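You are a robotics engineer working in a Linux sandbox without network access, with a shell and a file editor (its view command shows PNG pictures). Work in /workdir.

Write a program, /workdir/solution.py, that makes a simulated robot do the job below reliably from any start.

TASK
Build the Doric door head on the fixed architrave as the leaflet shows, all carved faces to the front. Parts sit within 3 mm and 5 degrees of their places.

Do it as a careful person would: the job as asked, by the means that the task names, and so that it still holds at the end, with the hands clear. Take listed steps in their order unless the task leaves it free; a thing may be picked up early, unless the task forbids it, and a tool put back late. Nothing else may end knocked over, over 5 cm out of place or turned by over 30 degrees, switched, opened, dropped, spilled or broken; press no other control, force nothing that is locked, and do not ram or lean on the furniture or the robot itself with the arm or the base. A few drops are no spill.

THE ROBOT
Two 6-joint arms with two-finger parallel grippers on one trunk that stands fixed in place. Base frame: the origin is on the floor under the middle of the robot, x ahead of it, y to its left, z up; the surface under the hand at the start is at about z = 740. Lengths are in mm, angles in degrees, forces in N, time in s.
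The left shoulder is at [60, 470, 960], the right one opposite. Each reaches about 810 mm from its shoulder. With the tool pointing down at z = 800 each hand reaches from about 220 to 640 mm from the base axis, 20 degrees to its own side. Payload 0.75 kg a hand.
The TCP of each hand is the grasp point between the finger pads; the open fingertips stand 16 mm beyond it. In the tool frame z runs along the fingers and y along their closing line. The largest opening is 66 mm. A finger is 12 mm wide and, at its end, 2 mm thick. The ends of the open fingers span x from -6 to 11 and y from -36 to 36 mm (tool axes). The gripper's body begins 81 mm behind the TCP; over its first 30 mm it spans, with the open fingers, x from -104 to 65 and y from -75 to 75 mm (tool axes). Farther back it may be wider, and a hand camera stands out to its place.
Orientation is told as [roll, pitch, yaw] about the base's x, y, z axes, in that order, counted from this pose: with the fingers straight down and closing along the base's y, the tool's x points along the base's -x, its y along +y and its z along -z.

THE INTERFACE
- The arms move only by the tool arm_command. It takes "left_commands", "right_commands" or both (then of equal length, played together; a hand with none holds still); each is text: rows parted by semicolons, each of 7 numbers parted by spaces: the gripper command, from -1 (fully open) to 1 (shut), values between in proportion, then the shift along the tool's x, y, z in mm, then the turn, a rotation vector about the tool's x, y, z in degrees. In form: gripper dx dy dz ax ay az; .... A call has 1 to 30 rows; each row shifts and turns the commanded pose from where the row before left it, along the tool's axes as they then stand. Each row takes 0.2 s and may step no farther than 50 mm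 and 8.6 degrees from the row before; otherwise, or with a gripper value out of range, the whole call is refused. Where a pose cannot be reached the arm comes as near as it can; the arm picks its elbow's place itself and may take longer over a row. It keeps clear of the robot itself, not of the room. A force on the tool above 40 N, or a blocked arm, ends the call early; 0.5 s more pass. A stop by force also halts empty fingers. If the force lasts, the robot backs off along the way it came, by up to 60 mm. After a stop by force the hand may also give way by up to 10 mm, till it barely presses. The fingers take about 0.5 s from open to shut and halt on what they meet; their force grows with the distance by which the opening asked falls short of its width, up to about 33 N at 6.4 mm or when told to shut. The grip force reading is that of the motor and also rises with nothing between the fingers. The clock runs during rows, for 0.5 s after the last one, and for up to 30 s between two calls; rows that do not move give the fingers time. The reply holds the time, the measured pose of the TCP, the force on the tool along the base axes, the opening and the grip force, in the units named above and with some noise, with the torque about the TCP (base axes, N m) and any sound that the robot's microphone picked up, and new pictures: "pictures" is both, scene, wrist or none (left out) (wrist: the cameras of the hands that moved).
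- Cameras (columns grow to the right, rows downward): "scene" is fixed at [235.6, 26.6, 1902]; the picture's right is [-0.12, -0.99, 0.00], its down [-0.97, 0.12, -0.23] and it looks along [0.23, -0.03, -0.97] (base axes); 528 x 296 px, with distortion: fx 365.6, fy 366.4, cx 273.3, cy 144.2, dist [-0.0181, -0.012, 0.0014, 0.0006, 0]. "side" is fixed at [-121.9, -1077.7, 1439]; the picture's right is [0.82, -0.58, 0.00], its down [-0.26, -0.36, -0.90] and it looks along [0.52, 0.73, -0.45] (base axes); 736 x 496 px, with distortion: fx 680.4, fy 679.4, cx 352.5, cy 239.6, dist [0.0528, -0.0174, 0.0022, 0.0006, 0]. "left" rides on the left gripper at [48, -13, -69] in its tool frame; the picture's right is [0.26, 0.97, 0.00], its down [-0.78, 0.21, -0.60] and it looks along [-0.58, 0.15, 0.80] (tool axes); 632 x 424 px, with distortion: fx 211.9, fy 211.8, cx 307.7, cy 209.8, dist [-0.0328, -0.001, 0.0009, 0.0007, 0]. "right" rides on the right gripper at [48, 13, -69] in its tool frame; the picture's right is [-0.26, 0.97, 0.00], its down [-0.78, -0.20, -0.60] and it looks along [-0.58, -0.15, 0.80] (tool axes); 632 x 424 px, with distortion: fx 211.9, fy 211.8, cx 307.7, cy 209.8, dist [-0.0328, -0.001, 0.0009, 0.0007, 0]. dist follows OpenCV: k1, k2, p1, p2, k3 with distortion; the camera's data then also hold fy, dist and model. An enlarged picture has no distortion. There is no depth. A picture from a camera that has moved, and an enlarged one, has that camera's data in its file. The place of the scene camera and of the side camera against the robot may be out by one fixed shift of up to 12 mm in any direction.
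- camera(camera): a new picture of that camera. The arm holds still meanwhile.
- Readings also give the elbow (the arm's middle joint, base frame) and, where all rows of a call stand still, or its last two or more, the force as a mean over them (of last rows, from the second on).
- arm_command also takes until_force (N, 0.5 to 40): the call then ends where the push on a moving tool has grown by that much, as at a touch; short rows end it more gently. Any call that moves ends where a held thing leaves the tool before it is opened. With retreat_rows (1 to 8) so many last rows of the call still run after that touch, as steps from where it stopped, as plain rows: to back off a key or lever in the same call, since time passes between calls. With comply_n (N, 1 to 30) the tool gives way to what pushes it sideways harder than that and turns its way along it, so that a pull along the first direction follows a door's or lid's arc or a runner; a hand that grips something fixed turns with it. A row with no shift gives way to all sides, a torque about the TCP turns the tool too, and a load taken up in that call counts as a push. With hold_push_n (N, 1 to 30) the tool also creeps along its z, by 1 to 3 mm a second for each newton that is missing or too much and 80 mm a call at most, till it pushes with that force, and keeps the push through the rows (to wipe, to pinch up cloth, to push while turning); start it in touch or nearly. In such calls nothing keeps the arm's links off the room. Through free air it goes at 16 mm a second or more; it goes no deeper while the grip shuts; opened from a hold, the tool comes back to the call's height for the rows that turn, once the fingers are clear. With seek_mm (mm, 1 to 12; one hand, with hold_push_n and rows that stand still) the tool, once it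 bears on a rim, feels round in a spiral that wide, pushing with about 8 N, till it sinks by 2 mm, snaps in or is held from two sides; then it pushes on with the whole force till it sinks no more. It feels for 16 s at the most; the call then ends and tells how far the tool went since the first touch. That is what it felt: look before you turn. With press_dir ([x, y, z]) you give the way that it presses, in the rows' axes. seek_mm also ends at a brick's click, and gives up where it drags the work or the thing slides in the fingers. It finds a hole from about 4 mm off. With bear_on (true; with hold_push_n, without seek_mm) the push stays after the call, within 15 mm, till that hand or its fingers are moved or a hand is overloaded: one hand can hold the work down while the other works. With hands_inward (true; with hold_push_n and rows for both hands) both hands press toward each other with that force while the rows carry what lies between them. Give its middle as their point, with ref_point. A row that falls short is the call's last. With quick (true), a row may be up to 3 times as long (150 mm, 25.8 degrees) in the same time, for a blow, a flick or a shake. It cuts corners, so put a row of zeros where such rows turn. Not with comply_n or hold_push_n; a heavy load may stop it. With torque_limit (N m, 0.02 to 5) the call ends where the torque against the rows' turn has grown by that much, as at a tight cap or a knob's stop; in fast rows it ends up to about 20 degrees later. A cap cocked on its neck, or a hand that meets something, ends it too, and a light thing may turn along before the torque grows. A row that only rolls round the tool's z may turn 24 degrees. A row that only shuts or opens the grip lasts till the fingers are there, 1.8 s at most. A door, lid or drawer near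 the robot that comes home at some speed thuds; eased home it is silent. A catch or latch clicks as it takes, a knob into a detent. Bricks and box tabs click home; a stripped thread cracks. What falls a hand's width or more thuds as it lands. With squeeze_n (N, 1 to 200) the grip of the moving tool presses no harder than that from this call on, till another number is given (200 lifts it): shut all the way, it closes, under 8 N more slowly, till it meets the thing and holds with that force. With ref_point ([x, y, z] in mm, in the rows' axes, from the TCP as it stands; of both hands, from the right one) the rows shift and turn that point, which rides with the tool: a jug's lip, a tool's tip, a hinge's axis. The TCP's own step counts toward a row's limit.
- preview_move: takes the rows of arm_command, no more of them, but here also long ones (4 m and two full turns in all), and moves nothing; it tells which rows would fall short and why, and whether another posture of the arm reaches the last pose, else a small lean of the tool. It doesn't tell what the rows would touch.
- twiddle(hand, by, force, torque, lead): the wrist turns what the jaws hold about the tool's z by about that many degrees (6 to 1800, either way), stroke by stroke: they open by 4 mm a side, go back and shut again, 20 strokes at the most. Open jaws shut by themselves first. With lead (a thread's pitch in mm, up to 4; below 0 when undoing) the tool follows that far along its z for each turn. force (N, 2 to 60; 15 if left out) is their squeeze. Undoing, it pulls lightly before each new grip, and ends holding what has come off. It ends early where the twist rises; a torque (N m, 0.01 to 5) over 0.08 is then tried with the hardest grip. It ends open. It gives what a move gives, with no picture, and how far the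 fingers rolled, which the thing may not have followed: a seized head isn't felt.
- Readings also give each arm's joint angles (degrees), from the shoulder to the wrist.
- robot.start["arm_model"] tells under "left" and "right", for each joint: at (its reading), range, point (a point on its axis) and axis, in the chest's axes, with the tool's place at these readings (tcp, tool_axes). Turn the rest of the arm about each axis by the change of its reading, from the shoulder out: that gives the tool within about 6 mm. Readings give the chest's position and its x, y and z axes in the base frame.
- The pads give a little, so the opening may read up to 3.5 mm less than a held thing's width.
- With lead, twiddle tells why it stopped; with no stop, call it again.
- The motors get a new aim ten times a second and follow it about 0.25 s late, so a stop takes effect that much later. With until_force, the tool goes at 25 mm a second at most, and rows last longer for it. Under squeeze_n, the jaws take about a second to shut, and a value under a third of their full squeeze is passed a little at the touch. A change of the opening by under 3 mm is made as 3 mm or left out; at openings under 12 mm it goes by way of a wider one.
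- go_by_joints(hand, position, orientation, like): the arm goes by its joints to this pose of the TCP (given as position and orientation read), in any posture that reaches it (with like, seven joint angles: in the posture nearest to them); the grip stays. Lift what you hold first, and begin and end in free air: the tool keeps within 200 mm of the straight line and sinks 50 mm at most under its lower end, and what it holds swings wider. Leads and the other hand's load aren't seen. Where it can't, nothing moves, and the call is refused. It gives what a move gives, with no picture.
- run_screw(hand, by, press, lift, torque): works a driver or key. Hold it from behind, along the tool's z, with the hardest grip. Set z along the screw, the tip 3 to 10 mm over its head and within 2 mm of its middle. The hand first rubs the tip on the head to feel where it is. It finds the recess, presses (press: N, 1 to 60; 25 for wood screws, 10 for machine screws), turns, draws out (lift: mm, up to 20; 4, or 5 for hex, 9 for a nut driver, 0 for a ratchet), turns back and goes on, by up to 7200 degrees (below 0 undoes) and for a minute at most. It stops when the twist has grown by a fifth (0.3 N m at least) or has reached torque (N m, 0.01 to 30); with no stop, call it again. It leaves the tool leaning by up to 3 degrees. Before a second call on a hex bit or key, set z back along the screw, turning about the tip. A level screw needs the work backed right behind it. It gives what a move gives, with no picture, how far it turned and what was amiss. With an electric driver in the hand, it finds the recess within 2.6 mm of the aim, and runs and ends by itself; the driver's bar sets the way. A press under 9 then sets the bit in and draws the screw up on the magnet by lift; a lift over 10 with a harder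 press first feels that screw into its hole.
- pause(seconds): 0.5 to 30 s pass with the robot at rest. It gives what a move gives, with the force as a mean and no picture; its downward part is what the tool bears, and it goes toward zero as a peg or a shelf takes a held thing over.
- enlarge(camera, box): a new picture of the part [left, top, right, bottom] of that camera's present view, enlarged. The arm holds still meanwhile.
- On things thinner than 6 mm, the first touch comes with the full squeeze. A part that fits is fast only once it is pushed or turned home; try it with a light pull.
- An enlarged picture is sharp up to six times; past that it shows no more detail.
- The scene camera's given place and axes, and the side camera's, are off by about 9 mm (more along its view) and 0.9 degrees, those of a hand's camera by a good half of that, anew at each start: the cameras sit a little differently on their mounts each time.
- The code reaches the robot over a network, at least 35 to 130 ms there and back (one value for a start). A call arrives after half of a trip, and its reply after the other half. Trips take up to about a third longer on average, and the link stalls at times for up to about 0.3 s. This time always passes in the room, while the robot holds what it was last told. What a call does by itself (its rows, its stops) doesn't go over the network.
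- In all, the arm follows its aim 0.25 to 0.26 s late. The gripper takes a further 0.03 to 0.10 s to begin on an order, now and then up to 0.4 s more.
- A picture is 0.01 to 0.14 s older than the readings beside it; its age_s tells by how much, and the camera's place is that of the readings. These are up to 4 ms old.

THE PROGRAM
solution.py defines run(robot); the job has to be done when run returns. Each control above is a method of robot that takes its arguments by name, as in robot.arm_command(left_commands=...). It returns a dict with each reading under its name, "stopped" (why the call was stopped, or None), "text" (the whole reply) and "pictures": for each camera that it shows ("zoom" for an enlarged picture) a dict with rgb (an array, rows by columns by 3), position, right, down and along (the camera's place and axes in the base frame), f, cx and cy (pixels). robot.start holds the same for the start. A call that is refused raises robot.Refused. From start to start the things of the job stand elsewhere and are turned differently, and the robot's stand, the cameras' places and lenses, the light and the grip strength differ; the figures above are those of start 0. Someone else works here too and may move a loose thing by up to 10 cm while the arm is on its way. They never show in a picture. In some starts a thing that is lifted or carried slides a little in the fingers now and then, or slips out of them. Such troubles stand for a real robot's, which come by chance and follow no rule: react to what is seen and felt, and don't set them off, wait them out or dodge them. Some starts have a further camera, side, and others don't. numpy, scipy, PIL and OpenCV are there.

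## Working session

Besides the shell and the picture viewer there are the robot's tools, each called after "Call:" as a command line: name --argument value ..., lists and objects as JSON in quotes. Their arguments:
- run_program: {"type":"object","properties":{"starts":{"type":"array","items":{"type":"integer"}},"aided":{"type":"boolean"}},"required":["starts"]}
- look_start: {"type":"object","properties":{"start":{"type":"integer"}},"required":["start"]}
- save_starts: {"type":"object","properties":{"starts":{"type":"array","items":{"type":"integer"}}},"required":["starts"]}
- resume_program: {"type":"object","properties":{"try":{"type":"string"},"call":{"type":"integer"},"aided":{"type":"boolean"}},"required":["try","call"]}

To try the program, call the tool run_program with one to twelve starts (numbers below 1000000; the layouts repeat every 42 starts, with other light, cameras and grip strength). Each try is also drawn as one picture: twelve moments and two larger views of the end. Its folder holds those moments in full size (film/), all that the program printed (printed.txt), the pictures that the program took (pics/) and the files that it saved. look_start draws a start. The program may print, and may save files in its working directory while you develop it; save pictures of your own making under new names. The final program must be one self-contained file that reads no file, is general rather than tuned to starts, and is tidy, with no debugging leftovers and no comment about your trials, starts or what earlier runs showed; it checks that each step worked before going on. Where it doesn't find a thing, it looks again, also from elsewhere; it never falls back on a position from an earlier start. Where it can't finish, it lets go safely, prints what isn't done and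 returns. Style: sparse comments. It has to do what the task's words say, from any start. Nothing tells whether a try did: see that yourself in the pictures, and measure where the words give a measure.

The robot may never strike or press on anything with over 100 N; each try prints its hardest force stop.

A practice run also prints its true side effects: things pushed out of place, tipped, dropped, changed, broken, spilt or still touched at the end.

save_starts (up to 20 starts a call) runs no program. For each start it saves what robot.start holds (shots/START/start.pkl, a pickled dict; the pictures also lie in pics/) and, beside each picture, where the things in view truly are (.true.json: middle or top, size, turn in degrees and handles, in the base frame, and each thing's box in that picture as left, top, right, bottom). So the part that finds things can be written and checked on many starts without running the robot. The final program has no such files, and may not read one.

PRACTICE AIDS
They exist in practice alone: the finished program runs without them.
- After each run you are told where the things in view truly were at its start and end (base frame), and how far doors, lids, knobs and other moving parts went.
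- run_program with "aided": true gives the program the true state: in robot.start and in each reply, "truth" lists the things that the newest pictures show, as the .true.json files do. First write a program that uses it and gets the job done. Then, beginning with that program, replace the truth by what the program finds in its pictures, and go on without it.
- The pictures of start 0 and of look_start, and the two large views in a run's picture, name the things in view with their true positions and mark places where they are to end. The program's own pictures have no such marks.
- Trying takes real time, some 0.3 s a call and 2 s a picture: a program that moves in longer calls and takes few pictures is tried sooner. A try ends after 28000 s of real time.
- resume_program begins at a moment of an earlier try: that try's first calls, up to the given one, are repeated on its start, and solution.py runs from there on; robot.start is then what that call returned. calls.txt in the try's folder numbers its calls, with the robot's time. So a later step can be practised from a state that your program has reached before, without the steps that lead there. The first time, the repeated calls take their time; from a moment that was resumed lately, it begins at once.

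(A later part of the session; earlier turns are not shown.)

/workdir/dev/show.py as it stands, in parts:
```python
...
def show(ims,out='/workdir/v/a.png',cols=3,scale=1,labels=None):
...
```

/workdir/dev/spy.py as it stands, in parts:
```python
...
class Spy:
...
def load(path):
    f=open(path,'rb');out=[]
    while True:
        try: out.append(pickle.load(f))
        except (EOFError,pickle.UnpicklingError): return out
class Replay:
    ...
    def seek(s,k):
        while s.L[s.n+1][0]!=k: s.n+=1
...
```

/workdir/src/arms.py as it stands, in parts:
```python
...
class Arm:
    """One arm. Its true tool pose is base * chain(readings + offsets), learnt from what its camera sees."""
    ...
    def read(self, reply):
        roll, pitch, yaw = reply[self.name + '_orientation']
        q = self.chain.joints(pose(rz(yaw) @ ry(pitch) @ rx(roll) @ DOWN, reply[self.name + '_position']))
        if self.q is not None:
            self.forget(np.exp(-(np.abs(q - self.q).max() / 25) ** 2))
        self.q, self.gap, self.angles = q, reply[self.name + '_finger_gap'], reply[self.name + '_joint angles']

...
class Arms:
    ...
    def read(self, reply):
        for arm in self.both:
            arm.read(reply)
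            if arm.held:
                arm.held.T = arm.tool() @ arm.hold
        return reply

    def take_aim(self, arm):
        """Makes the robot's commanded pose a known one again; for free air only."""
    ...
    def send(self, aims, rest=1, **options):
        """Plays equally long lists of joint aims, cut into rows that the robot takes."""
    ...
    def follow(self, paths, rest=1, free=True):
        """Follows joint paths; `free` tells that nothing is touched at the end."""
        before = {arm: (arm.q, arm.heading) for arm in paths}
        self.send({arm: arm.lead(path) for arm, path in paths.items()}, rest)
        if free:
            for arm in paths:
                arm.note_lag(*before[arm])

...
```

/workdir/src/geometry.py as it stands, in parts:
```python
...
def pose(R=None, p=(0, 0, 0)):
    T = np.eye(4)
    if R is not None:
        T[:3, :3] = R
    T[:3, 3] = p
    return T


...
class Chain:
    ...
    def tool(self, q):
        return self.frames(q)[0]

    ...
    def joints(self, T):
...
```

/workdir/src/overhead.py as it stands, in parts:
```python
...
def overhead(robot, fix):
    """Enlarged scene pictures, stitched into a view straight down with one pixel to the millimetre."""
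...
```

```bash
cd /workdir; cat solution.py; cat dev/spy.py; cat dev/show.py; ls v | head -100; ls runs/010_start0; cat runs/010_start0/log.txt | head -60
```

```text
import sys;sys.path.insert(0,'/workdir/dev')
from spy import *
from overhead import *
def run(robot):
    robot=Spy(robot);A=Arms(robot);f=open('log.txt','w')
    for a in A.both: A.take_aim(a)
    A.follow({a:list(np.linspace(a.q,vec(-a.side*80,-12,125,0,67,0),14)[1:]) for a in A.both})
    overhead(robot,np.eye(4))
    rng=np.random.default_rng(1)
    for a in A.both:
        for R,p in((rx(-35*a.side)@rz(90)@DOWN,[540,140*a.side,960]),(ry(-35)@DOWN,[560,100*a.side,940])):
            T=pose(R,p);A.follow({a:list(np.linspace(a.q,a.joints(raised(T,40)),18)[1:])});A.glide({a:T})
            for k in range(4):
                T=at(*rng.normal(size=2)*1.5,-2)@T;s=''
                for i in range(7):
                    ok=A.settle({a:T},.4,1.5,.4,tries=0);e=offset(T,a.tool(),a.tool()[:3,3]);s+=' | %.1f %.1f %.1f'%(norm(e[:2]),e[2],norm(e[3:]))
                    if ok: break
                    A.settle({a:T},.4,1.5,.4,tries=1)
                print(a.name,s,file=f)
            G=raised(T,-4);A.glide({a:G},step=2);e=offset(G,a.tool(),G[:3,3])
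            G=raised(T,-20);A.glide({a:G},step=4);print('down',e,offset(G,a.tool(),G[:3,3]),a.friction,a.bias,file=f,flush=True)
        A.follow({a:list(np.linspace(a.q,vec(-a.side*80,-12,125,0,67,0),18)[1:])})
    print(robot.n,robot.real)
import sys,pickle,time;sys.path.insert(0,'/workdir/src');sys.path.insert(0,'/workdir/dev')
import numpy as np
np.set_printoptions(suppress=True,precision=2,linewidth=200)
class Spy:
    "records every call and reply"
    def __init__(s,robot,name='calls.pkl'):
        s.r=robot;s.start=robot.start;s.Refused=robot.Refused;s.f=open(name,'wb');s.n=0;s.t=0;s.real=0;pickle.dump(('start',{},robot.start),s.f)
    def __getattr__(s,k):
        def call(**a):
            t=time.time();r=getattr(s.r,k)(**a);s.real+=time.time()-t;s.n+=1;s.t=r.get('t',s.t);s.last=r;pickle.dump((k,a,r),s.f);s.f.flush();return r
        return call
def load(path):
    f=open(path,'rb');out=[]
    while True:
        try: out.append(pickle.load(f))
        except (EOFError,pickle.UnpicklingError): return out
class Replay:
    class Refused(Exception): pass
    def __init__(s,path): s.L=load(path);s.start=s.L[0][2];s.n=0;s.t=0;s.real=0
    def seek(s,k):
        while s.L[s.n+1][0]!=k: s.n+=1
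    def __getattr__(s,k):
        def call(**a):
            s.n+=1;assert s.L[s.n][0]==k,(s.n,k,s.L[s.n][0]);return s.L[s.n][2]
        return call
import sys,pickle,numpy as np,cv2
from PIL import Image
def show(ims,out='/workdir/v/a.png',cols=3,scale=1,labels=None):
    w=max(i.shape[1] for i in ims);h=max(i.shape[0] for i in ims);rows=(len(ims)+cols-1)//cols
    M=np.zeros((h*rows,w*cols,3),np.uint8)
    for k,i in enumerate(ims):
        i=np.ascontiguousarray(i).copy()
        if labels: cv2.putText(i,str(labels[k]),(5,18),0,0.55,(255,255,0),2)
        M[(k//cols)*h:(k//cols)*h+i.shape[0],(k%cols)*w:(k%cols)*w+i.shape[1]]=i
    if scale!=1: M=cv2.resize(M,None,fx=scale,fy=scale,interpolation=cv2.INTER_CUBIC if scale>1 else cv2.INTER_AREA)
    Image.fromarray(M).save(out)
if __name__=='__main__':
    L=pickle.load(open(sys.argv[1],'rb'));idx=eval(sys.argv[2])
    show([L[i]['pic']['rgb'] for i in idx],sys.argv[3],int(sys.argv[4]),float(sys.argv[5]),[f"{i} {L[i]['tag']}" for i in idx])
a.png
b.png
c.png
d.png
calls.pkl
calls.txt
film
film.png
log.txt
pics
printed.txt
solution.py
left  | 4.5 5.1 0.7 | 2.1 -5.7 0.7 | 0.7 3.3 0.6 | 0.2 -2.9 0.2 | 0.6 2.0 0.2 | 0.8 1.6 0.4 | 0.7 -0.7 0.1
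left  | 2.7 -2.7 0.1 | 1.1 -3.2 0.4 | 1.8 0.3 0.2 | 0.3 1.1 0.6 | 0.4 0.9 0.6 | 0.4 0.9 0.6 | 0.4 1.0 0.6
left  | 2.0 -3.3 0.8 | 1.3 -0.1 0.6 | 0.4 -0.3 0.1 | 0.4 1.9 0.2 | 0.5 -1.2 0.3 | 0.3 1.0 0.3
left  | 1.4 -1.0 0.3 | 0.5 0.8 0.5 | 1.2 -2.8 0.4 | 0.8 -0.4 0.5 | 0.7 0.3 0.4 | 0.6 1.0 0.2 | 0.6 -0.4 0.5
down [-1.94 -0.58 -0.38 -0.1   0.57 -0.1 ] [ 1.76  0.62 -1.5  -0.1   0.    0.2 ] [0.08 0.9  0.14 0.14 0.04 0.09] [ 0.02  0.09 -0.62 -0.46  0.05  0.02]
left  | 1.8 -4.2 0.6 | 0.5 0.5 0.2 | 0.6 2.0 0.5 | 0.7 2.4 0.3 | 0.6 2.5 0.3 | 1.5 2.8 0.8 | 1.3 -3.3 0.3
left  | 1.1 -2.4 0.4 | 1.5 -0.3 0.4 | 1.3 0.7 0.4 | 1.0 0.7 0.6 | 0.8 3.5 0.5 | 0.9 -2.0 0.3 | 0.9 -0.8 0.3
left  | 1.5 0.2 0.4 | 0.8 1.7 0.6 | 1.1 0.8 0.6 | 0.3 1.5 0.5
left  | 1.4 -0.5 0.5 | 1.5 -5.6 0.4 | 0.1 -0.8 0.1
down [ 0.16  0.52 -1.1   0.33  0.2   0.13] [ 0.16  0.21 -0.8  -0.08  0.    0.24] [0.08 0.93 0.21 0.04 0.05 0.09] [ 0.01 -0.   -0.48  0.07  0.05 -0.15]
right  | 4.0 -3.0 0.2 | 0.4 2.9 0.2 | 1.1 -1.2 0.4 | 1.1 -1.7 0.2 | 2.7 4.1 1.1 | 0.6 0.0 0.6 | 1.8 -4.2 0.7
right  | 1.9 -2.9 0.5 | 0.5 0.7 0.3 | 0.7 0.5 0.3 | 0.7 0.2 0.3 | 0.5 -0.3 0.3 | 0.6 -0.3 0.8 | 0.6 0.2 0.4
right  | 0.2 -1.4 0.6 | 0.1 -1.6 0.6 | 0.4 -1.5 0.6
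right  | 2.6 -3.5 0.6 | 0.4 4.7 0.5 | 0.5 0.9 0.6 | 0.6 0.2 0.6 | 0.6 -0.2 0.5 | 0.6 -0.2 0.5 | 0.7 -0.1 0.5
down [ 1.15  0.16 -1.49 -0.2  -0.41 -0.19] [ 0.83 -1.23 -1.2   0.1   0.16 -0.19] [0.14 0.88 0.35 0.21 0.16 0.04] [-0.05 -0.03 -0.38  0.16 -0.29  0.13]
right  | 5.4 -2.6 0.2 | 0.3 0.9 0.4
right  | 0.5 -1.1 0.4 | 0.8 0.2 0.1 | 0.0 -0.3 0.1
right  | 0.5 -2.3 0.1 | 0.7 -1.3 0.4 | 0.7 -1.1 0.6 | 1.9 1.1 0.3 | 1.8 0.0 0.5 | 1.7 -1.5 1.2 | 0.8 -0.7 0.4
right  | 3.7 -1.3 0.2 | 1.9 -0.3 0.7 | 0.4 0.6 0.1 | 0.7 0.8 0.1 | 0.7 -0.5 0.2 | 0.0 -0.1 0.3
down [-0.73 -0.51 -2.   -0.   -0.   -0.2 ] [ 0.27 -0.01  0.3  -0.    0.1  -0.2 ] [0.11 0.84 0.35 0.21 0.16 0.1 ] [ 0.03  0.11 -0.69 -0.    0.24  0.14]
```

View /workdir/start0/pics/000_scene.png

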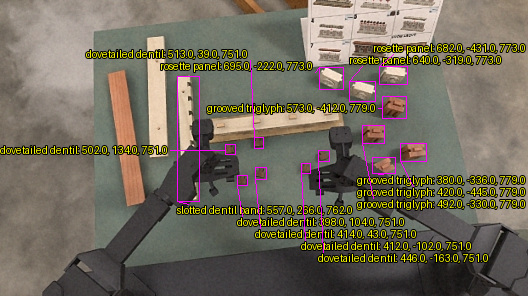

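View /workdir/start0/pics/000_side.png

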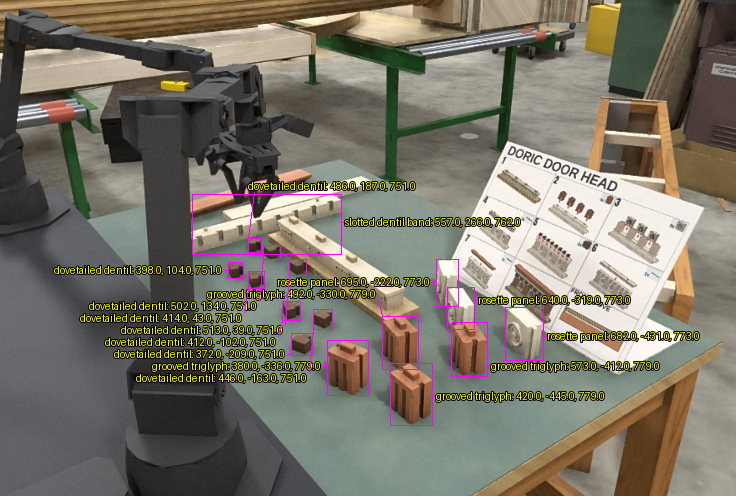

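```bash
cd /workdir; cat > solution.py <<'EOF'
import sys;sys.path.insert(0,'/workdir/dev')
from spy import *
from overhead import *
def run(robot):
    robot=Spy(robot);A=Arms(robot);f=open('log.txt','w')
    a=A.both[1];A.take_aim(a)
    T=pose(ry(-25)@DOWN,[540,-100,940]);A.follow({a:list(np.linspace(a.q,a.joints(T),12)[1:])})
    for d in (vec(0,1,0),vec(1,0,0),vec(0,0,1),vec(0,0,-1)):
        for i in range(4):
            A.send({a:[a.chain.joints(at(*(4*d))@a.chain.tool(a.aim))]},rest=3)
        for kick in (0,2.0,0.8):
            out=[];p0=a.tool()[:3,3]
            for i in range(12):
                u=a.chain.joints(at(*(0.25*d))@a.chain.tool(a.aim))
                A.send({a:[u+vec(0,0,0,0,0,kick),u] if kick else [u,u]},rest=1)
                out.append((a.tool()[:3,3]-p0)@d)
            print(d,kick,np.round(out,1),file=f,flush=True)
EOF
```

```text
(no output)
```

Call:
run_program --starts '[0]'

```text
start 0: the program ran to its end; ended at 198 s after 162 calls; force stops 0; side effects: none; picture: runs/011_start0/film.png
truly, at the start (base frame, mm): grooved triglyph middle [380.0, -336.0, 779.0], turned -71.0 degrees; grooved triglyph middle [420.0, -445.0, 779.0], turned -90.0 degrees; grooved triglyph middle [492.0, -330.0, 779.0], turned -100.0 degrees; grooved triglyph middle [573.0, -412.0, 779.0], turned -114.0 degrees; rosette panel middle [695.0, -222.0, 773.0], turned -124.0 degrees; rosette panel middle [640.0, -319.0, 773.0], turned -115.0 degrees; rosette panel middle [682.0, -431.0, 773.0], turned -105.0 degrees; slotted dentil band middle [557.0, 266.0, 762.0], turned -1.0 degrees; dovetailed dentil middle [486.0, 187.0, 751.0], turned -120.0 degrees; dovetailed dentil middle [398.0, 104.0, 751.0], turned -102.0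 degrees; dovetailed dentil middle [502.0, 134.0, 751.0], turned -88.0 degrees; dovetailed dentil middle [513.0, 39.0, 751.0], turned -90.0 degrees; dovetailed dentil middle [414.0, 43.0, 751.0], turned -108.0 degrees; dovetailed dentil middle [412.0, -102.0, 751.0], turned -102.0 degrees; dovetailed dentil middle [446.0, -163.0, 751.0], turned -74.0 degrees; dovetailed dentil middle [372.0, -209.0, 751.0], turned -67.0 degrees
truly, at the end (base frame, mm): grooved triglyph middle [380.0, -336.0, 779.0], turned -71.0 degrees; grooved triglyph middle [420.0, -445.0, 779.0], turned -90.0 degrees; grooved triglyph middle [492.0, -330.0, 779.0], turned -100.0 degrees; grooved triglyph middle [573.0, -412.0, 779.0], turned -114.0 degrees; rosette panel middle [695.0, -222.0, 773.0], turned -124.0 degrees; rosette panel middle [640.0, -319.0, 773.0], turned -115.0 degrees; rosette panel middle [682.0, -431.0, 773.0], turned -105.0 degrees; slotted dentil band middle [557.0, 266.0, 762.0], turned -1.0 degrees; dovetailed dentil middle [486.0, 187.0, 751.0], turned -120.0 degrees; dovetailed dentil middle [398.0, 104.0, 751.0], turned -102.0 degrees; dovetailed dentil middle [502.0, 134.0, 751.0], turned -88.0 degrees; dovetailed dentil middle [513.0, 39.0, 751.0], turned -90.0 degrees; dovetailed dentil middle [414.0, 43.0, 751.0], turned -108.0 degrees; dovetailed dentil middle [412.0, -102.0, 751.0], turned -102.0 degrees; dovetailed dentil middle [446.0, -163.0, 751.0], turned -74.0 degrees; dovetailed dentil middle [372.0, -209.0, 751.0], turned -67.0 degrees
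```

```bash
cd /workdir; cat runs/011_start0/log.txt
```

```text
[0. 1. 0.] 0 [0.1 0.4 1.1 1.2 1.8 1.9 2.  2.  2.1 2.8 2.9 3. ]
[0. 1. 0.] 2.0 [1.2 0.8 1.  1.3 1.2 1.4 1.8 2.1 2.1 2.7 3.  3.2]
[0. 1. 0.] 0.8 [-0.1 -0.3 -0.3 -0.1 -0.1  0.2  1.5  1.1  0.6  0.8  1.2  1.3]
[1. 0. 0.] 0 [0.1 0.1 0.2 0.4 0.5 0.2 0.2 1.1 1.3 1.4 1.5 1.6]
[1. 0. 0.] 2.0 [0.4 0.9 1.4 2.  2.1 2.  2.5 2.4 3.1 2.6 3.1 3.3]
[1. 0. 0.] 0.8 [0.2 0.3 0.7 0.7 0.9 1.1 1.2 2.3 2.1 2.7 2.7 2.8]
[0. 0. 1.] 0 [ 0.  -0.   0.4  0.4  0.2  1.9  1.8  1.7  2.1  2.2  2.2  2.3]
[0. 0. 1.] 2.0 [  0.8   1.3  -9.6 -11.8   2.3  -6.6  -2.9   0.1   3.3  -0.8  -8.2 -13.7]
[0. 0. 1.] 0.8 [ 2.8  6.9 11.6 10.   0.1  0.9 19.2 11.3  3.   1.6  1.  19.2]
[ 0.  0. -1.] 0 [-0.3 -0.3 -1.  -1.2  1.8  1.5  1.3  1.3  1.1  0.8  0.5  0.3]
[ 0.  0. -1.] 2.0 [ 3.5  4.2 -3.3 -3.1 -7.1 -4.2 -1.9 -2.1 -3.4 -1.3 -3.6  2.3]
[ 0.  0. -1.] 0.8 [-1.9 -2.2  0.4  0.3 -0.8  5.3 -3.5 -4.8 -1.  -1.1 -1.5 -1.9]
```

```bash
cd /workdir; cat > /tmp/a.py <<'EOF'
import sys;sys.path.insert(0,'/workdir/dev')
from spy import *
L=load('runs/011_start0/calls.pkl')
for i in range(92,116):
    k,a,r=L[i]
    print(i,r['t'],r['right_position'],r['right_orientation'],r['right_joint angles'],r['right_wrist_force'])
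print(L[102][1]);print(L[102][2]['text'])
EOF
python /tmp/a.py
```

```text
92 113.6 [565.7, -77.8, 954.3] [-0.3, -24.9, -0.1] [43.0, 56.1, 0.0, 23.0, -17.1, 82.8, 42.5] [-10.3, -9.6, -1.8]
93 114.8 [565.7, -77.8, 954.2] [-0.3, -24.9, -0.1] [43.0, 56.1, 0.0, 22.9, -17.1, 82.8, 42.5] [-3.2, -3.0, 0.1]
94 116.0 [565.7, -77.8, 954.1] [-0.3, -24.9, -0.1] [43.0, 56.1, 0.0, 22.9, -17.1, 82.8, 42.5] [-4.3, -3.9, -1.0]
95 117.2 [565.5, -78.1, 954.5] [-0.4, -24.8, -0.1] [43.0, 56.1, 0.0, 22.8, -17.1, 83.0, 42.5] [-9.1, -8.6, -1.8]
96 118.4 [565.5, -78.0, 954.6] [-0.3, -24.8, -0.1] [43.0, 56.1, 0.0, 22.8, -17.1, 83.0, 42.5] [-9.2, -7.0, -1.1]
97 119.6 [565.5, -78.0, 954.6] [-0.3, -24.9, -0.1] [43.0, 56.1, 0.0, 22.7, -17.1, 83.1, 42.5] [-7.3, -6.9, -2.4]
98 120.8 [565.6, -78.0, 954.7] [-0.3, -24.9, -0.1] [43.0, 56.2, 0.0, 22.7, -17.1, 83.1, 42.5] [-7.4, -6.4, -1.2]
99 122.0 [565.3, -77.9, 955.5] [-0.3, -24.8, 0.0] [43.0, 56.2, 0.0, 22.4, -17.0, 83.3, 42.3] [3.6, 3.4, 2.0]
100 123.1 [565.0, -77.9, 956.0] [-0.4, -24.8, 0.1] [43.0, 56.3, 0.0, 22.1, -17.0, 83.6, 42.1] [-9.6, -8.6, -2.2]
101 124.3 [565.0, -78.1, 945.1] [-0.9, -24.2, 0.4] [43.0, 56.4, 0.0, 23.9, -17.0, 82.4, 42.5] [5.5, 5.3, -0.4]
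102 125.5 [564.9, -78.5, 942.9] [-1.1, -24.1, 0.5] [43.0, 56.4, 0.0, 24.3, -17.0, 82.2, 42.5] [-2.7, -1.8, -3.2]
103 126.7 [565.3, -77.2, 957.0] [-0.2, -24.7, 0.1] [43.0, 56.7, 0.0, 21.1, -16.8, 84.0, 41.9] [-8.4, -9.7, -2.2]
104 127.9 [565.0, -77.4, 948.1] [-0.6, -24.3, 0.2] [43.0, 56.8, 0.0, 22.6, -16.8, 83.1, 42.3] [-1.4, -1.3, -1.9]
105 129.2 [565.4, -77.6, 951.8] [-0.5, -24.5, 0.1] [43.0, 56.8, 0.0, 21.9, -16.9, 83.5, 42.2] [-5.9, -6.4, -2.6]
106 130.4 [565.4, -77.6, 954.8] [-0.4, -24.7, 0.0] [43.0, 56.8, 0.0, 21.4, -16.8, 83.8, 42.1] [-7.0, -6.4, -3.4]
107 131.6 [565.7, -77.7, 958.0] [-0.3, -24.8, 0.1] [43.0, 56.8, 0.0, 20.7, -16.9, 84.2, 41.9] [-9.3, -7.2, -0.5]
108 132.8 [565.6, -77.3, 953.9] [-0.3, -24.6, 0.1] [43.0, 56.9, 0.0, 21.3, -16.8, 83.8, 42.1] [-7.0, -7.4, -1.9]
109 134.0 [565.8, -77.6, 946.5] [-1.0, -24.2, 0.3] [43.0, 58.0, 0.0, 20.5, -16.9, 84.3, 42.0] [8.4, 7.7, 0.4]
110 135.2 [565.0, -77.4, 941.0] [-1.2, -23.8, 0.5] [43.0, 57.8, 0.0, 21.8, -16.8, 83.5, 42.2] [11.4, 11.3, 1.0]
111 136.4 [564.9, -78.2, 943.8] [-1.3, -23.8, 0.5] [43.0, 57.7, 0.0, 21.4, -16.9, 84.0, 41.9] [-2.3, -0.3, -3.2]
112 137.7 [564.4, -78.5, 947.9] [-1.2, -23.9, 0.5] [43.0, 57.7, 0.0, 20.7, -16.9, 84.6, 41.7] [-2.0, -0.9, -1.2]
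113 138.8 [565.4, -77.4, 952.6] [-0.6, -24.4, 0.2] [43.0, 57.6, 0.0, 20.0, -16.8, 84.6, 41.9] [-5.1, -5.5, -2.4]
114 140.0 [565.3, -77.6, 951.0] [-0.8, -24.3, 0.4] [43.0, 57.7, 0.0, 20.2, -16.8, 84.6, 41.7] [6.7, 6.5, 2.1]
115 141.2 [564.6, -78.3, 941.1] [-1.4, -23.7, 0.7] [43.0, 57.1, 0.0, 23.1, -16.9, 83.0, 42.1] [13.2, 11.9, 1.5]
{'right_commands': '-1.0000 -0.1088 0.0021 -0.2251 -0.0000 -0.0000 2.0000;-1.0000 0.0000 0.0000 0.0000 0.0000 0.0000 -2.0000;-1.0000 0.0000 0.0000 0.0000 -0.0000 0.0000 -0.0000'}
t: 125.5
left_position: [385.3, 159.1, 978.2]
left_orientation: [0.8, 0.6, -0.2]
left_wrist_force: [0.0, -0.1, 0.5]
left_moment: [0.02, -0.03, 0.02]
left_finger_gap: 65.9
left_gripper_force: 0.0
left_joint angles: [43.8, 19.6, 0.0, 79.0, -0.1, 82.5, 43.5]
left_elbow: [173.0, 361.9, 1222.9]
right_position: [564.9, -78.5, 942.9]
right_orientation: [-1.1, -24.1, 0.5]
right_wrist_force: [-2.7, -1.8, -3.2]
right_moment: [0.1, -0.17, 0.05]
right_finger_gap: 65.9
right_gripper_force: 0.1
right_joint angles: [43.0, 56.4, 0.0, 24.3, -17.0, 82.2, 42.5]
right_elbow: [267.0, -277.1, 1076.9]
right joints allow a turn about the tool's z of: [130.0, -210.0]
chest position: [-0.2, -0.0, 959.9]
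chest axes: [[1.0, 0.0, 0.0], [0.0, 1.0, 0.0], [0.0, 0.0, 1.0]]
```

```bash
cd /workdir; cat > solution.py <<'EOF'
import sys;sys.path.insert(0,'/workdir/dev')
from spy import *
from overhead import *
def run(robot):
    robot=Spy(robot);A=Arms(robot);f=open('log.txt','w')
    a=A.both[1];A.take_aim(a)
    T=pose(ry(-25)@DOWN,[540,-200,900]);A.follow({a:list(np.linspace(a.q,a.joints(T),12)[1:])})
    def gbj(u):
        T = a.chain.tool(u);R = T[:3, :3] @ DOWN
        turns = vec(np.arctan2(R[2, 1], R[2, 2]), -np.arcsin(R[2, 0]), np.arctan2(R[1, 0], R[0, 0])) / RAD
        A.read(robot.go_by_joints(hand=a.name, position=T[:3, 3].tolist(), orientation=turns.tolist(),like=list(a.angles)));a.aim=u
    print(a.q,file=f)
    for d in (vec(0,1,0),vec(1,0,0),vec(0,0,1),vec(0,0,-1)):
        for i in range(2):
            A.send({a:[a.chain.joints(at(*((10 if d[2] else 3)*d))@a.chain.tool(a.aim))]},rest=3)
        for kick in (0,2.0,None):
            out=[];p0=a.tool()[:3,3];t0=robot.t
            for i in range(12):
                u=a.chain.joints(at(*(0.25*d))@a.chain.tool(a.aim))
                if kick is None: gbj(u)
                else: A.send({a:[u+vec(0,0,0,0,0,kick),u] if kick else [u,u]},rest=1)
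                out.append((a.tool()[:3,3]-p0)@d)
            print(d,kick,np.round(out,1),round((robot.t-t0)/12,1),file=f,flush=True)
EOF
```

```text
(no output)
```

Call:
run_program --starts '[0]'

```text
start 0: the program ran to its end; ended at 167 s after 154 calls; force stops 0; side effects: none; picture: runs/012_start0/film.png
truly, at the start (base frame, mm): grooved triglyph middle [380.0, -336.0, 779.0], turned -71.0 degrees; grooved triglyph middle [420.0, -445.0, 779.0], turned -90.0 degrees; grooved triglyph middle [492.0, -330.0, 779.0], turned -100.0 degrees; grooved triglyph middle [573.0, -412.0, 779.0], turned -114.0 degrees; rosette panel middle [695.0, -222.0, 773.0], turned -124.0 degrees; rosette panel middle [640.0, -319.0, 773.0], turned -115.0 degrees; rosette panel middle [682.0, -431.0, 773.0], turned -105.0 degrees; slotted dentil band middle [557.0, 266.0, 762.0], turned -1.0 degrees; dovetailed dentil middle [486.0, 187.0, 751.0], turned -120.0 degrees; dovetailed dentil middle [398.0, 104.0, 751.0], turned -102.0 degrees; dovetailed dentil middle [502.0, 134.0, 751.0], turned -88.0 degrees; dovetailed dentil middle [513.0, 39.0, 751.0], turned -90.0 degrees; dovetailed dentil middle [414.0, 43.0, 751.0], turned -108.0 degrees; dovetailed dentil middle [412.0, -102.0, 751.0], turned -102.0 degrees; dovetailed dentil middle [446.0, -163.0, 751.0], turned -74.0 degrees; dovetailed dentil middle [372.0, -209.0, 751.0], turned -67.0 degrees
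truly, at the end (base frame, mm): grooved triglyph middle [380.0, -336.0, 779.0], turned -71.0 degrees; grooved triglyph middle [420.0, -445.0, 779.0], turned -90.0 degrees; grooved triglyph middle [492.0, -330.0, 779.0], turned -100.0 degrees; grooved triglyph middle [573.0, -412.0, 779.0], turned -114.0 degrees; rosette panel middle [695.0, -222.0, 773.0], turned -124.0 degrees; rosette panel middle [640.0, -319.0, 773.0], turned -115.0 degrees; rosette panel middle [682.0, -431.0, 773.0], turned -105.0 degrees; slotted dentil band middle [557.0, 266.0, 762.0], turned -1.0 degrees; dovetailed dentil middle [486.0, 187.0, 751.0], turned -120.0 degrees; dovetailed dentil middle [398.0, 104.0, 751.0], turned -102.0 degrees; dovetailed dentil middle [502.0, 134.0, 751.0], turned -88.0 degrees; dovetailed dentil middle [513.0, 39.0, 751.0], turned -90.0 degrees; dovetailed dentil middle [414.0, 43.0, 751.0], turned -108.0 degrees; dovetailed dentil middle [412.0, -102.0, 751.0], turned -102.0 degrees; dovetailed dentil middle [446.0, -163.0, 751.0], turned -74.0 degrees; dovetailed dentil middle [372.0, -209.0, 751.0], turned -67.0 degrees
```

```bash
cd /workdir; cat runs/012_start0/log.txt
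```

```text
[ 34.08  29.44  82.28 -18.19  48.93  43.95]
[0. 1. 0.] 0 [-0.1  0.   0.1  0.4  0.5  0.6  2.   2.1  2.1  2.2  2.2  2.5] 1.2
[0. 1. 0.] 2.0 [0.4 0.1 0.4 0.2 0.8 1.2 1.4 1.9 2.3 2.9 2.3 2.2] 1.2
[0. 1. 0.] None [0.1 0.8 0.8 0.9 1.  2.5 2.8 2.8 2.9 3.  3.  3.1] 0.8
[1. 0. 0.] 0 [0.1 0.3 1.  1.2 1.3 1.4 2.1 2.2 2.4 2.5 2.6 2.8] 1.2
[1. 0. 0.] 2.0 [0.  1.6 1.6 1.5 1.6 2.  2.1 2.2 2.3 3.2 3.8 3. ] 1.2
[1. 0. 0.] None [0.2 0.4 0.5 0.7 1.2 1.4 1.5 1.6 2.2 2.3 3.  3.1] 0.8
[0. 0. 1.] 0 [1.5 1.9 2.4 2.7 3.1 3.5 3.9 4.2 4.4 4.7 5.3 5.6] 1.2
[0. 0. 1.] 2.0 [0.1 0.2 1.6 1.8 2.  2.1 2.3 2.4 3.4 3.6 3.7 3.9] 1.2
[0. 0. 1.] None [0.1 0.3 0.6 0.8 1.  1.1 1.2 1.2 1.4 1.7 2.  2.1] 0.8
[ 0.  0. -1.] 0 [0.3 0.6 0.9 1.5 1.9 2.4 2.7 2.9 3.1 3.7 4.  4.2] 1.2
[ 0.  0. -1.] 2.0 [2.3 2.7 3.  3.9 3.8 4.1 4.7 4.6 5.1 5.1 5.1 5.6] 1.2
[ 0.  0. -1.] None [-0.1  0.   0.2  0.3  0.   0.2  0.4  0.7  1.1  1.4  1.6  1.9] 0.8
```

```bash
cd /workdir
cat > /tmp/a.py <<'EOF'
import sys;sys.path.insert(0,'/workdir/dev')
from spy import *
from overhead import *
from show import show
ims=[]
for s in (0,8,9,12):
    r=Replay(f'runs/010_start{s}/calls.pkl');r.seek('camera');p=overhead(r,np.eye(4));ims.append(p.rgb);print(p.given[:3,3],p.grain,r.n)
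show(ims,cols=2,scale=0.65)
EOF
python /tmp/a.py
```

```text
[ 235.6   26.6 1902. ] 0.05285041034221649 19
[ 526.   260.7 1926.3] 0.030650470405817032 16
[  83.  -368.8 2229. ] 0.04218332841992378 17
[ -35.8  -49.6 2205. ] 0.0480300635099411 13
```

View /workdir/v/a.png

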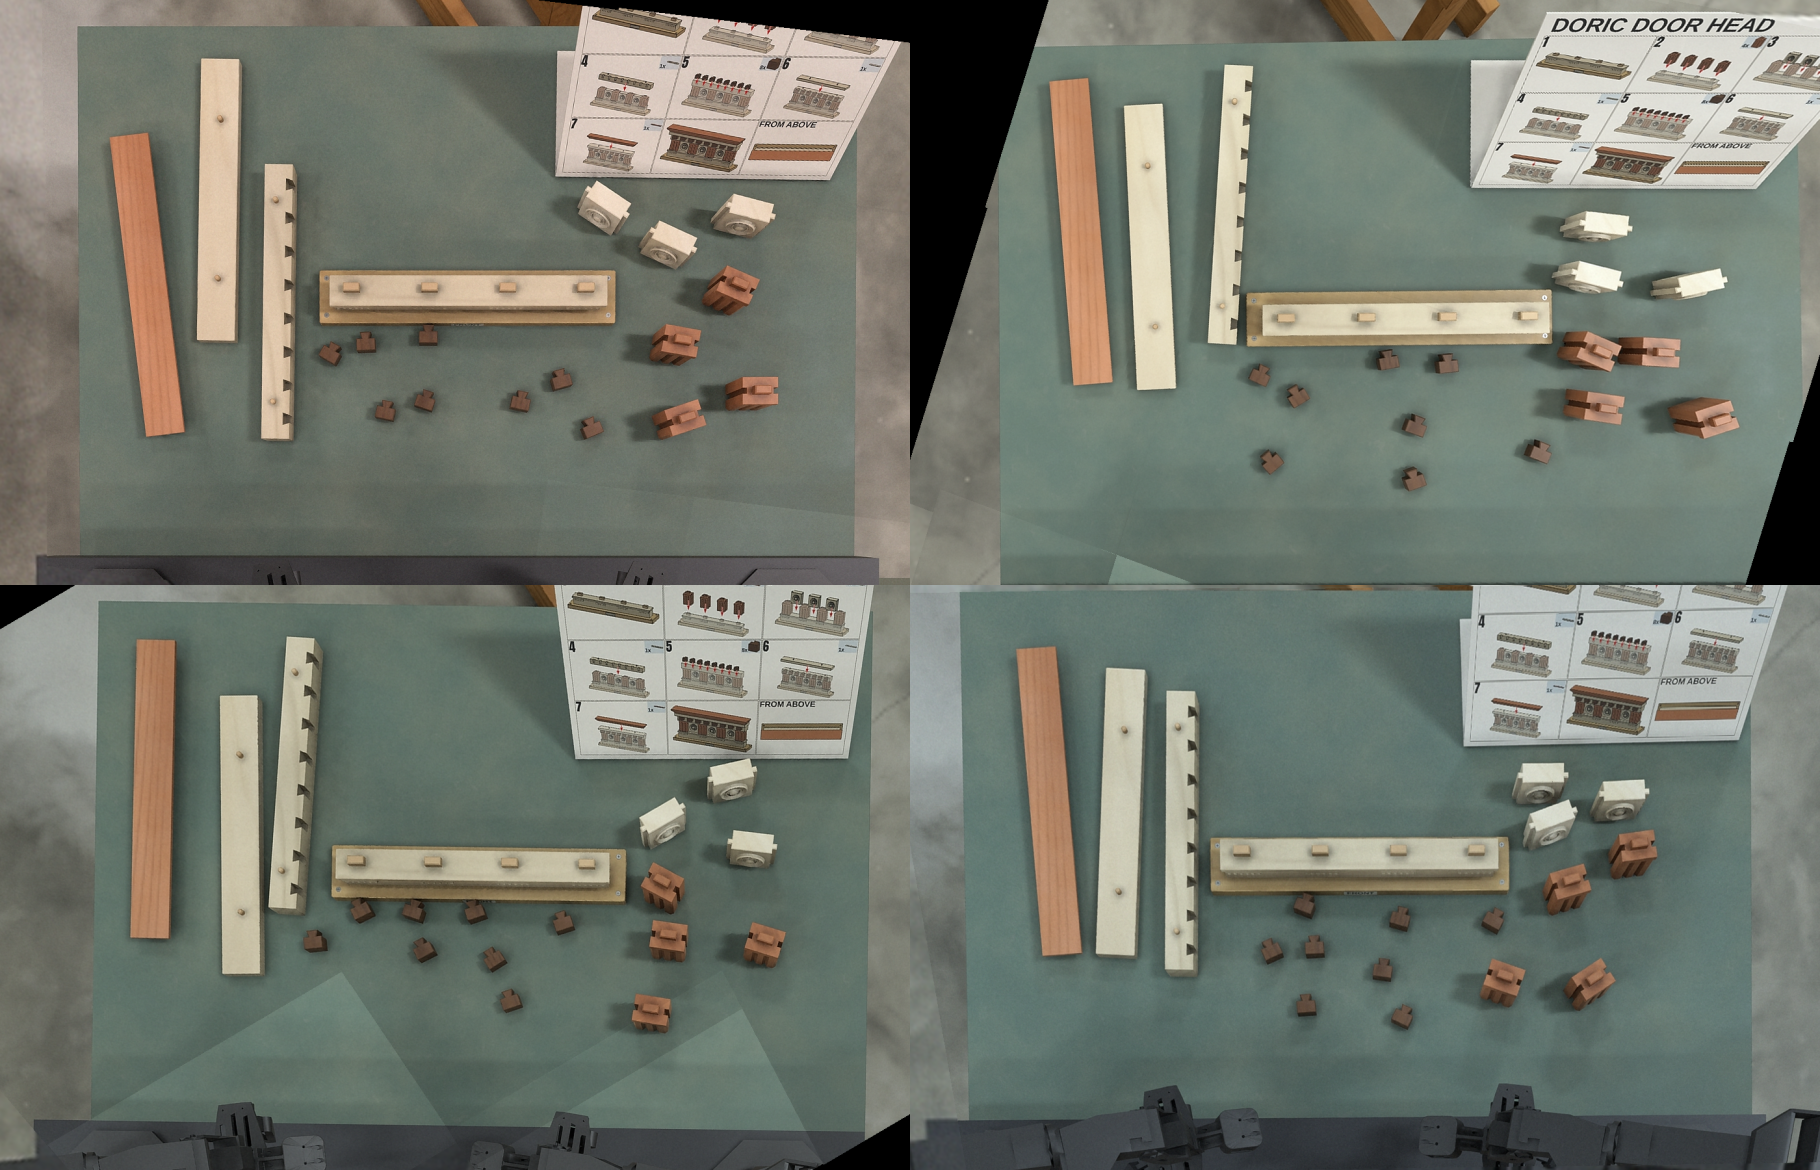

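```bash
cd /workdir; cat > /tmp/a.py <<'EOF'
import sys,json;sys.path.insert(0,'/workdir/dev')
from spy import *
from overhead import *
for s in range(0,20,2):
    S=pickle.load(open(f'shots/{s}/start.pkl','rb'));m=S['arm_model']['right']
    if s==0: print(m, [k for k in S])
    t=json.load(open(f'shots/{s}/pics/000_scene.true.json'))
    if s==0: print(str(t)[:500])
    a=Arm('right',S)
    print(s,S['chest position'],m['joints'][1]['point'] if 'joints' in m else '',(a.q-np.delete(S['right_joint angles'],2)).round(1))
EOF
python /tmp/a.py
```

```text
{'at': [51.3, 12.83, 0.0, 82.33, 0.02, 85.76, 50.99], 'range': [[-175.0, 175.0], [-104.0, 70.0], [0.0, 0.0], [2.0, 178.0], [-175.0, 175.0], [-105.0, 126.0], [-175.0, 175.0]], 'point': [[60.0, -470.0, -48.0], [60.0, -470.0, 0.0], [60.0, -470.0, 0.0], [138.0, -372.7, 279.3], [262.5, -217.3, 261.3], [324.8, -139.5, 252.3], [323.7, -140.8, 147.6]], 'axis': [[0.0, 0.0, 1.0], [-0.7804, 0.6253, 0.0], [0.0, 0.0, 0.0], [-0.7804, 0.6253, 0.0], [0.6227, 0.7772, -0.0899], [-0.7804, 0.6253, 0.0003], [-0.0102, -0.0123, -0.9999]], 'slides': [False, False, False, False, False, False, False], 'tcp': [322.8, -142.0, 52.6], 'tool_axes': [[-0.9999, -0.0045, 0.0095], [-0.0046, 0.9999, -0.0123], [-0.0094, -0.0123, -0.9999]]} ['stopped', 'text', 't', 'left_position', 'left_orientation', 'left_wrist_force', 'left_moment', 'left_finger_gap', 'left_gripper_force', 'left_joint angles', 'left_elbow', 'right_position', 'right_orientation', 'right_wrist_force', 'right_moment', 'right_finger_gap', 'right_gripper_force', 'right_joint angles', 'right_elbow', 'chest position', 'chest axes', 'pictures', 'arm_model']
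{'time_s': 0.0, 'things': [{'name': 'grooved triglyph', 'centre': [380.0, -336.0, 779.0], 'size': [52.0, 40.0, 78.0], 'yaw': -71.0, 'tilt': 0, 'foot_top_z': [740.0, 818.0], 'box': [372, 157, 395, 173]}, {'name': 'grooved triglyph', 'centre': [420.0, -445.0, 779.0], 'size': [52.0, 40.0, 78.0], 'yaw': -90.0, 'tilt': 0, 'foot_top_z': [740.0, 818.0], 'box': [400, 143, 426, 161]}, {'name': 'grooved triglyph', 'centre': [492.0, -330.0, 779.0], 'size': [52.0, 40.0, 78.0], 'yaw': -100.0, 'tilt': 0, 'foo
0 [-0.2, -0.0, 959.9]  [ 0.  -0.1  0.2 -0.1 -0.2  0.1]
2 [0.0, -0.1, 960.0]  [ 0.  -0.1  0.2 -0.1 -0.1  0.1]
4 [0.1, -0.1, 960.1]  [ 0.  -0.1  0.2 -0.  -0.1  0. ]
6 [-0.1, 0.3, 960.0]  [ 0.  -0.1  0.2 -0.  -0.   0. ]
8 [0.0, -0.0, 960.2]  [ 0. -0.  0. -0.  0.  0.]
10 [-0.1, 0.1, 960.1]  [-0.  -0.1  0.2 -0.  -0.   0.1]
12 [0.0, 0.0, 960.1]  [ 0.  -0.1  0.2 -0.  -0.   0.1]
14 [0.2, 0.0, 960.0]  [-0.  -0.1  0.2 -0.1 -0.1  0.1]
16 [-0.0, 0.1, 959.9]  [ 0.1 -0.1  0.1 -0.1  0.   0.1]
18 [-0.1, -0.1, 960.0]  [ 0.1 -0.1  0.2 -0.1 -0.1  0.1]
```

```bash
cd /workdir; cat > /tmp/a.py <<'EOF'
import sys;sys.path.insert(0,'/workdir/dev')
from spy import *
from overhead import *
from show import show
ims=[]
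for s in (0,8,9,12):
    r=Replay(f'runs/010_start{s}/calls.pkl');r.seek('camera');p=overhead(r,np.eye(4))
    red=p.red-np.median(p.red[100:800,150:1250])
    lev=np.digitize(red,[-.06,.06,.12,.2,.3,.4,.5,.65])
    pal=np.array([(0,0,90),(0,0,0),(90,90,90),(0,160,255),(0,220,0),(255,255,0),(255,140,0),(255,0,0),(255,0,255)],'u1')
    ims.append(pal[lev])
show(ims,cols=2,scale=0.55)
EOF
python /tmp/a.py
```

```text
(no output)
```

View /workdir/v/a.png

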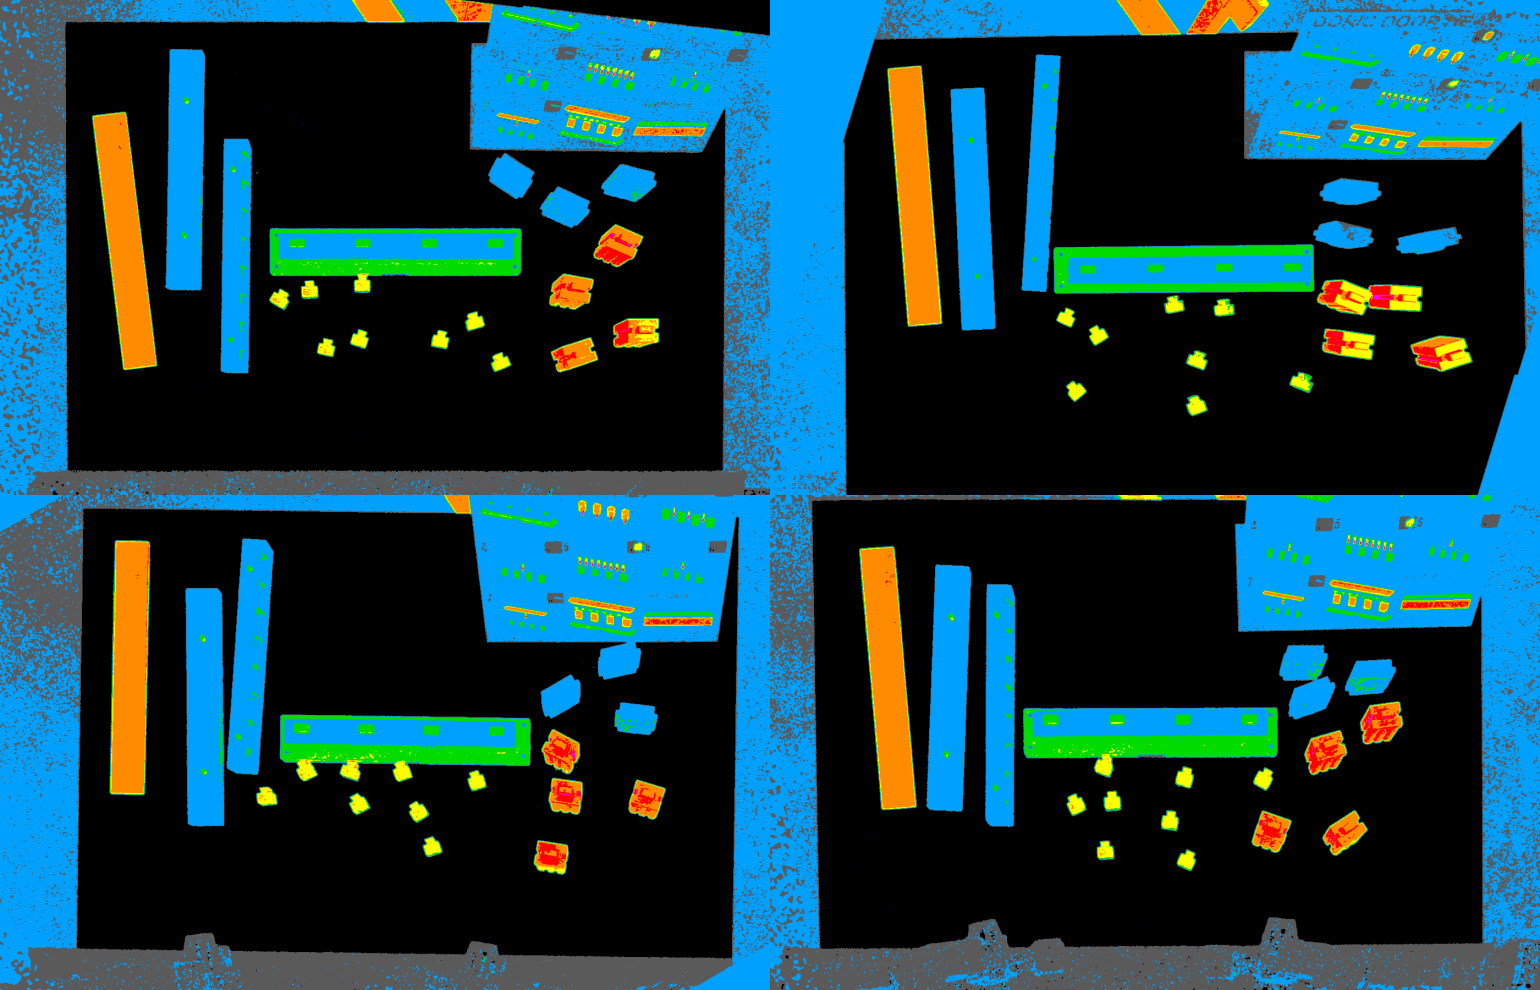

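```bash
cd /workdir; cat > /tmp/a.py <<'EOF'
import sys;sys.path.insert(0,'/workdir/dev')
from spy import *
from overhead import *
for s,pts in ((0,[(220,440),(338,330),(720,492),(1040,540),(592,632),(700,700)]),):
    r=Replay(f'runs/010_start{s}/calls.pkl');r.seek('camera');p=overhead(r,np.eye(4))
    m=np.median(p.red[100:800,150:1250]);print(m)
    for u,v in pts: print(p.rgb[v,u],p.red[v,u]-m)
EOF
python /tmp/a.py; grep -n "REDNESS\|RED" dev/vis.py | head
```

```text
-0.05118602
[195 128  91] 0.4537815
[226 201 173] 0.1633239
[165 132  93] 0.26037878
[167 107  80] 0.45991018
[111  78  59] 0.37562445
[105 115 101] -0.020200823
7:REDNESS = vec(0.0, 0.22, 0.34, 0.6, 0.5, 0.0, 0.0)
179:        self.step = REDNESS[self.sides[1]] - REDNESS[self.sides[0]]
```

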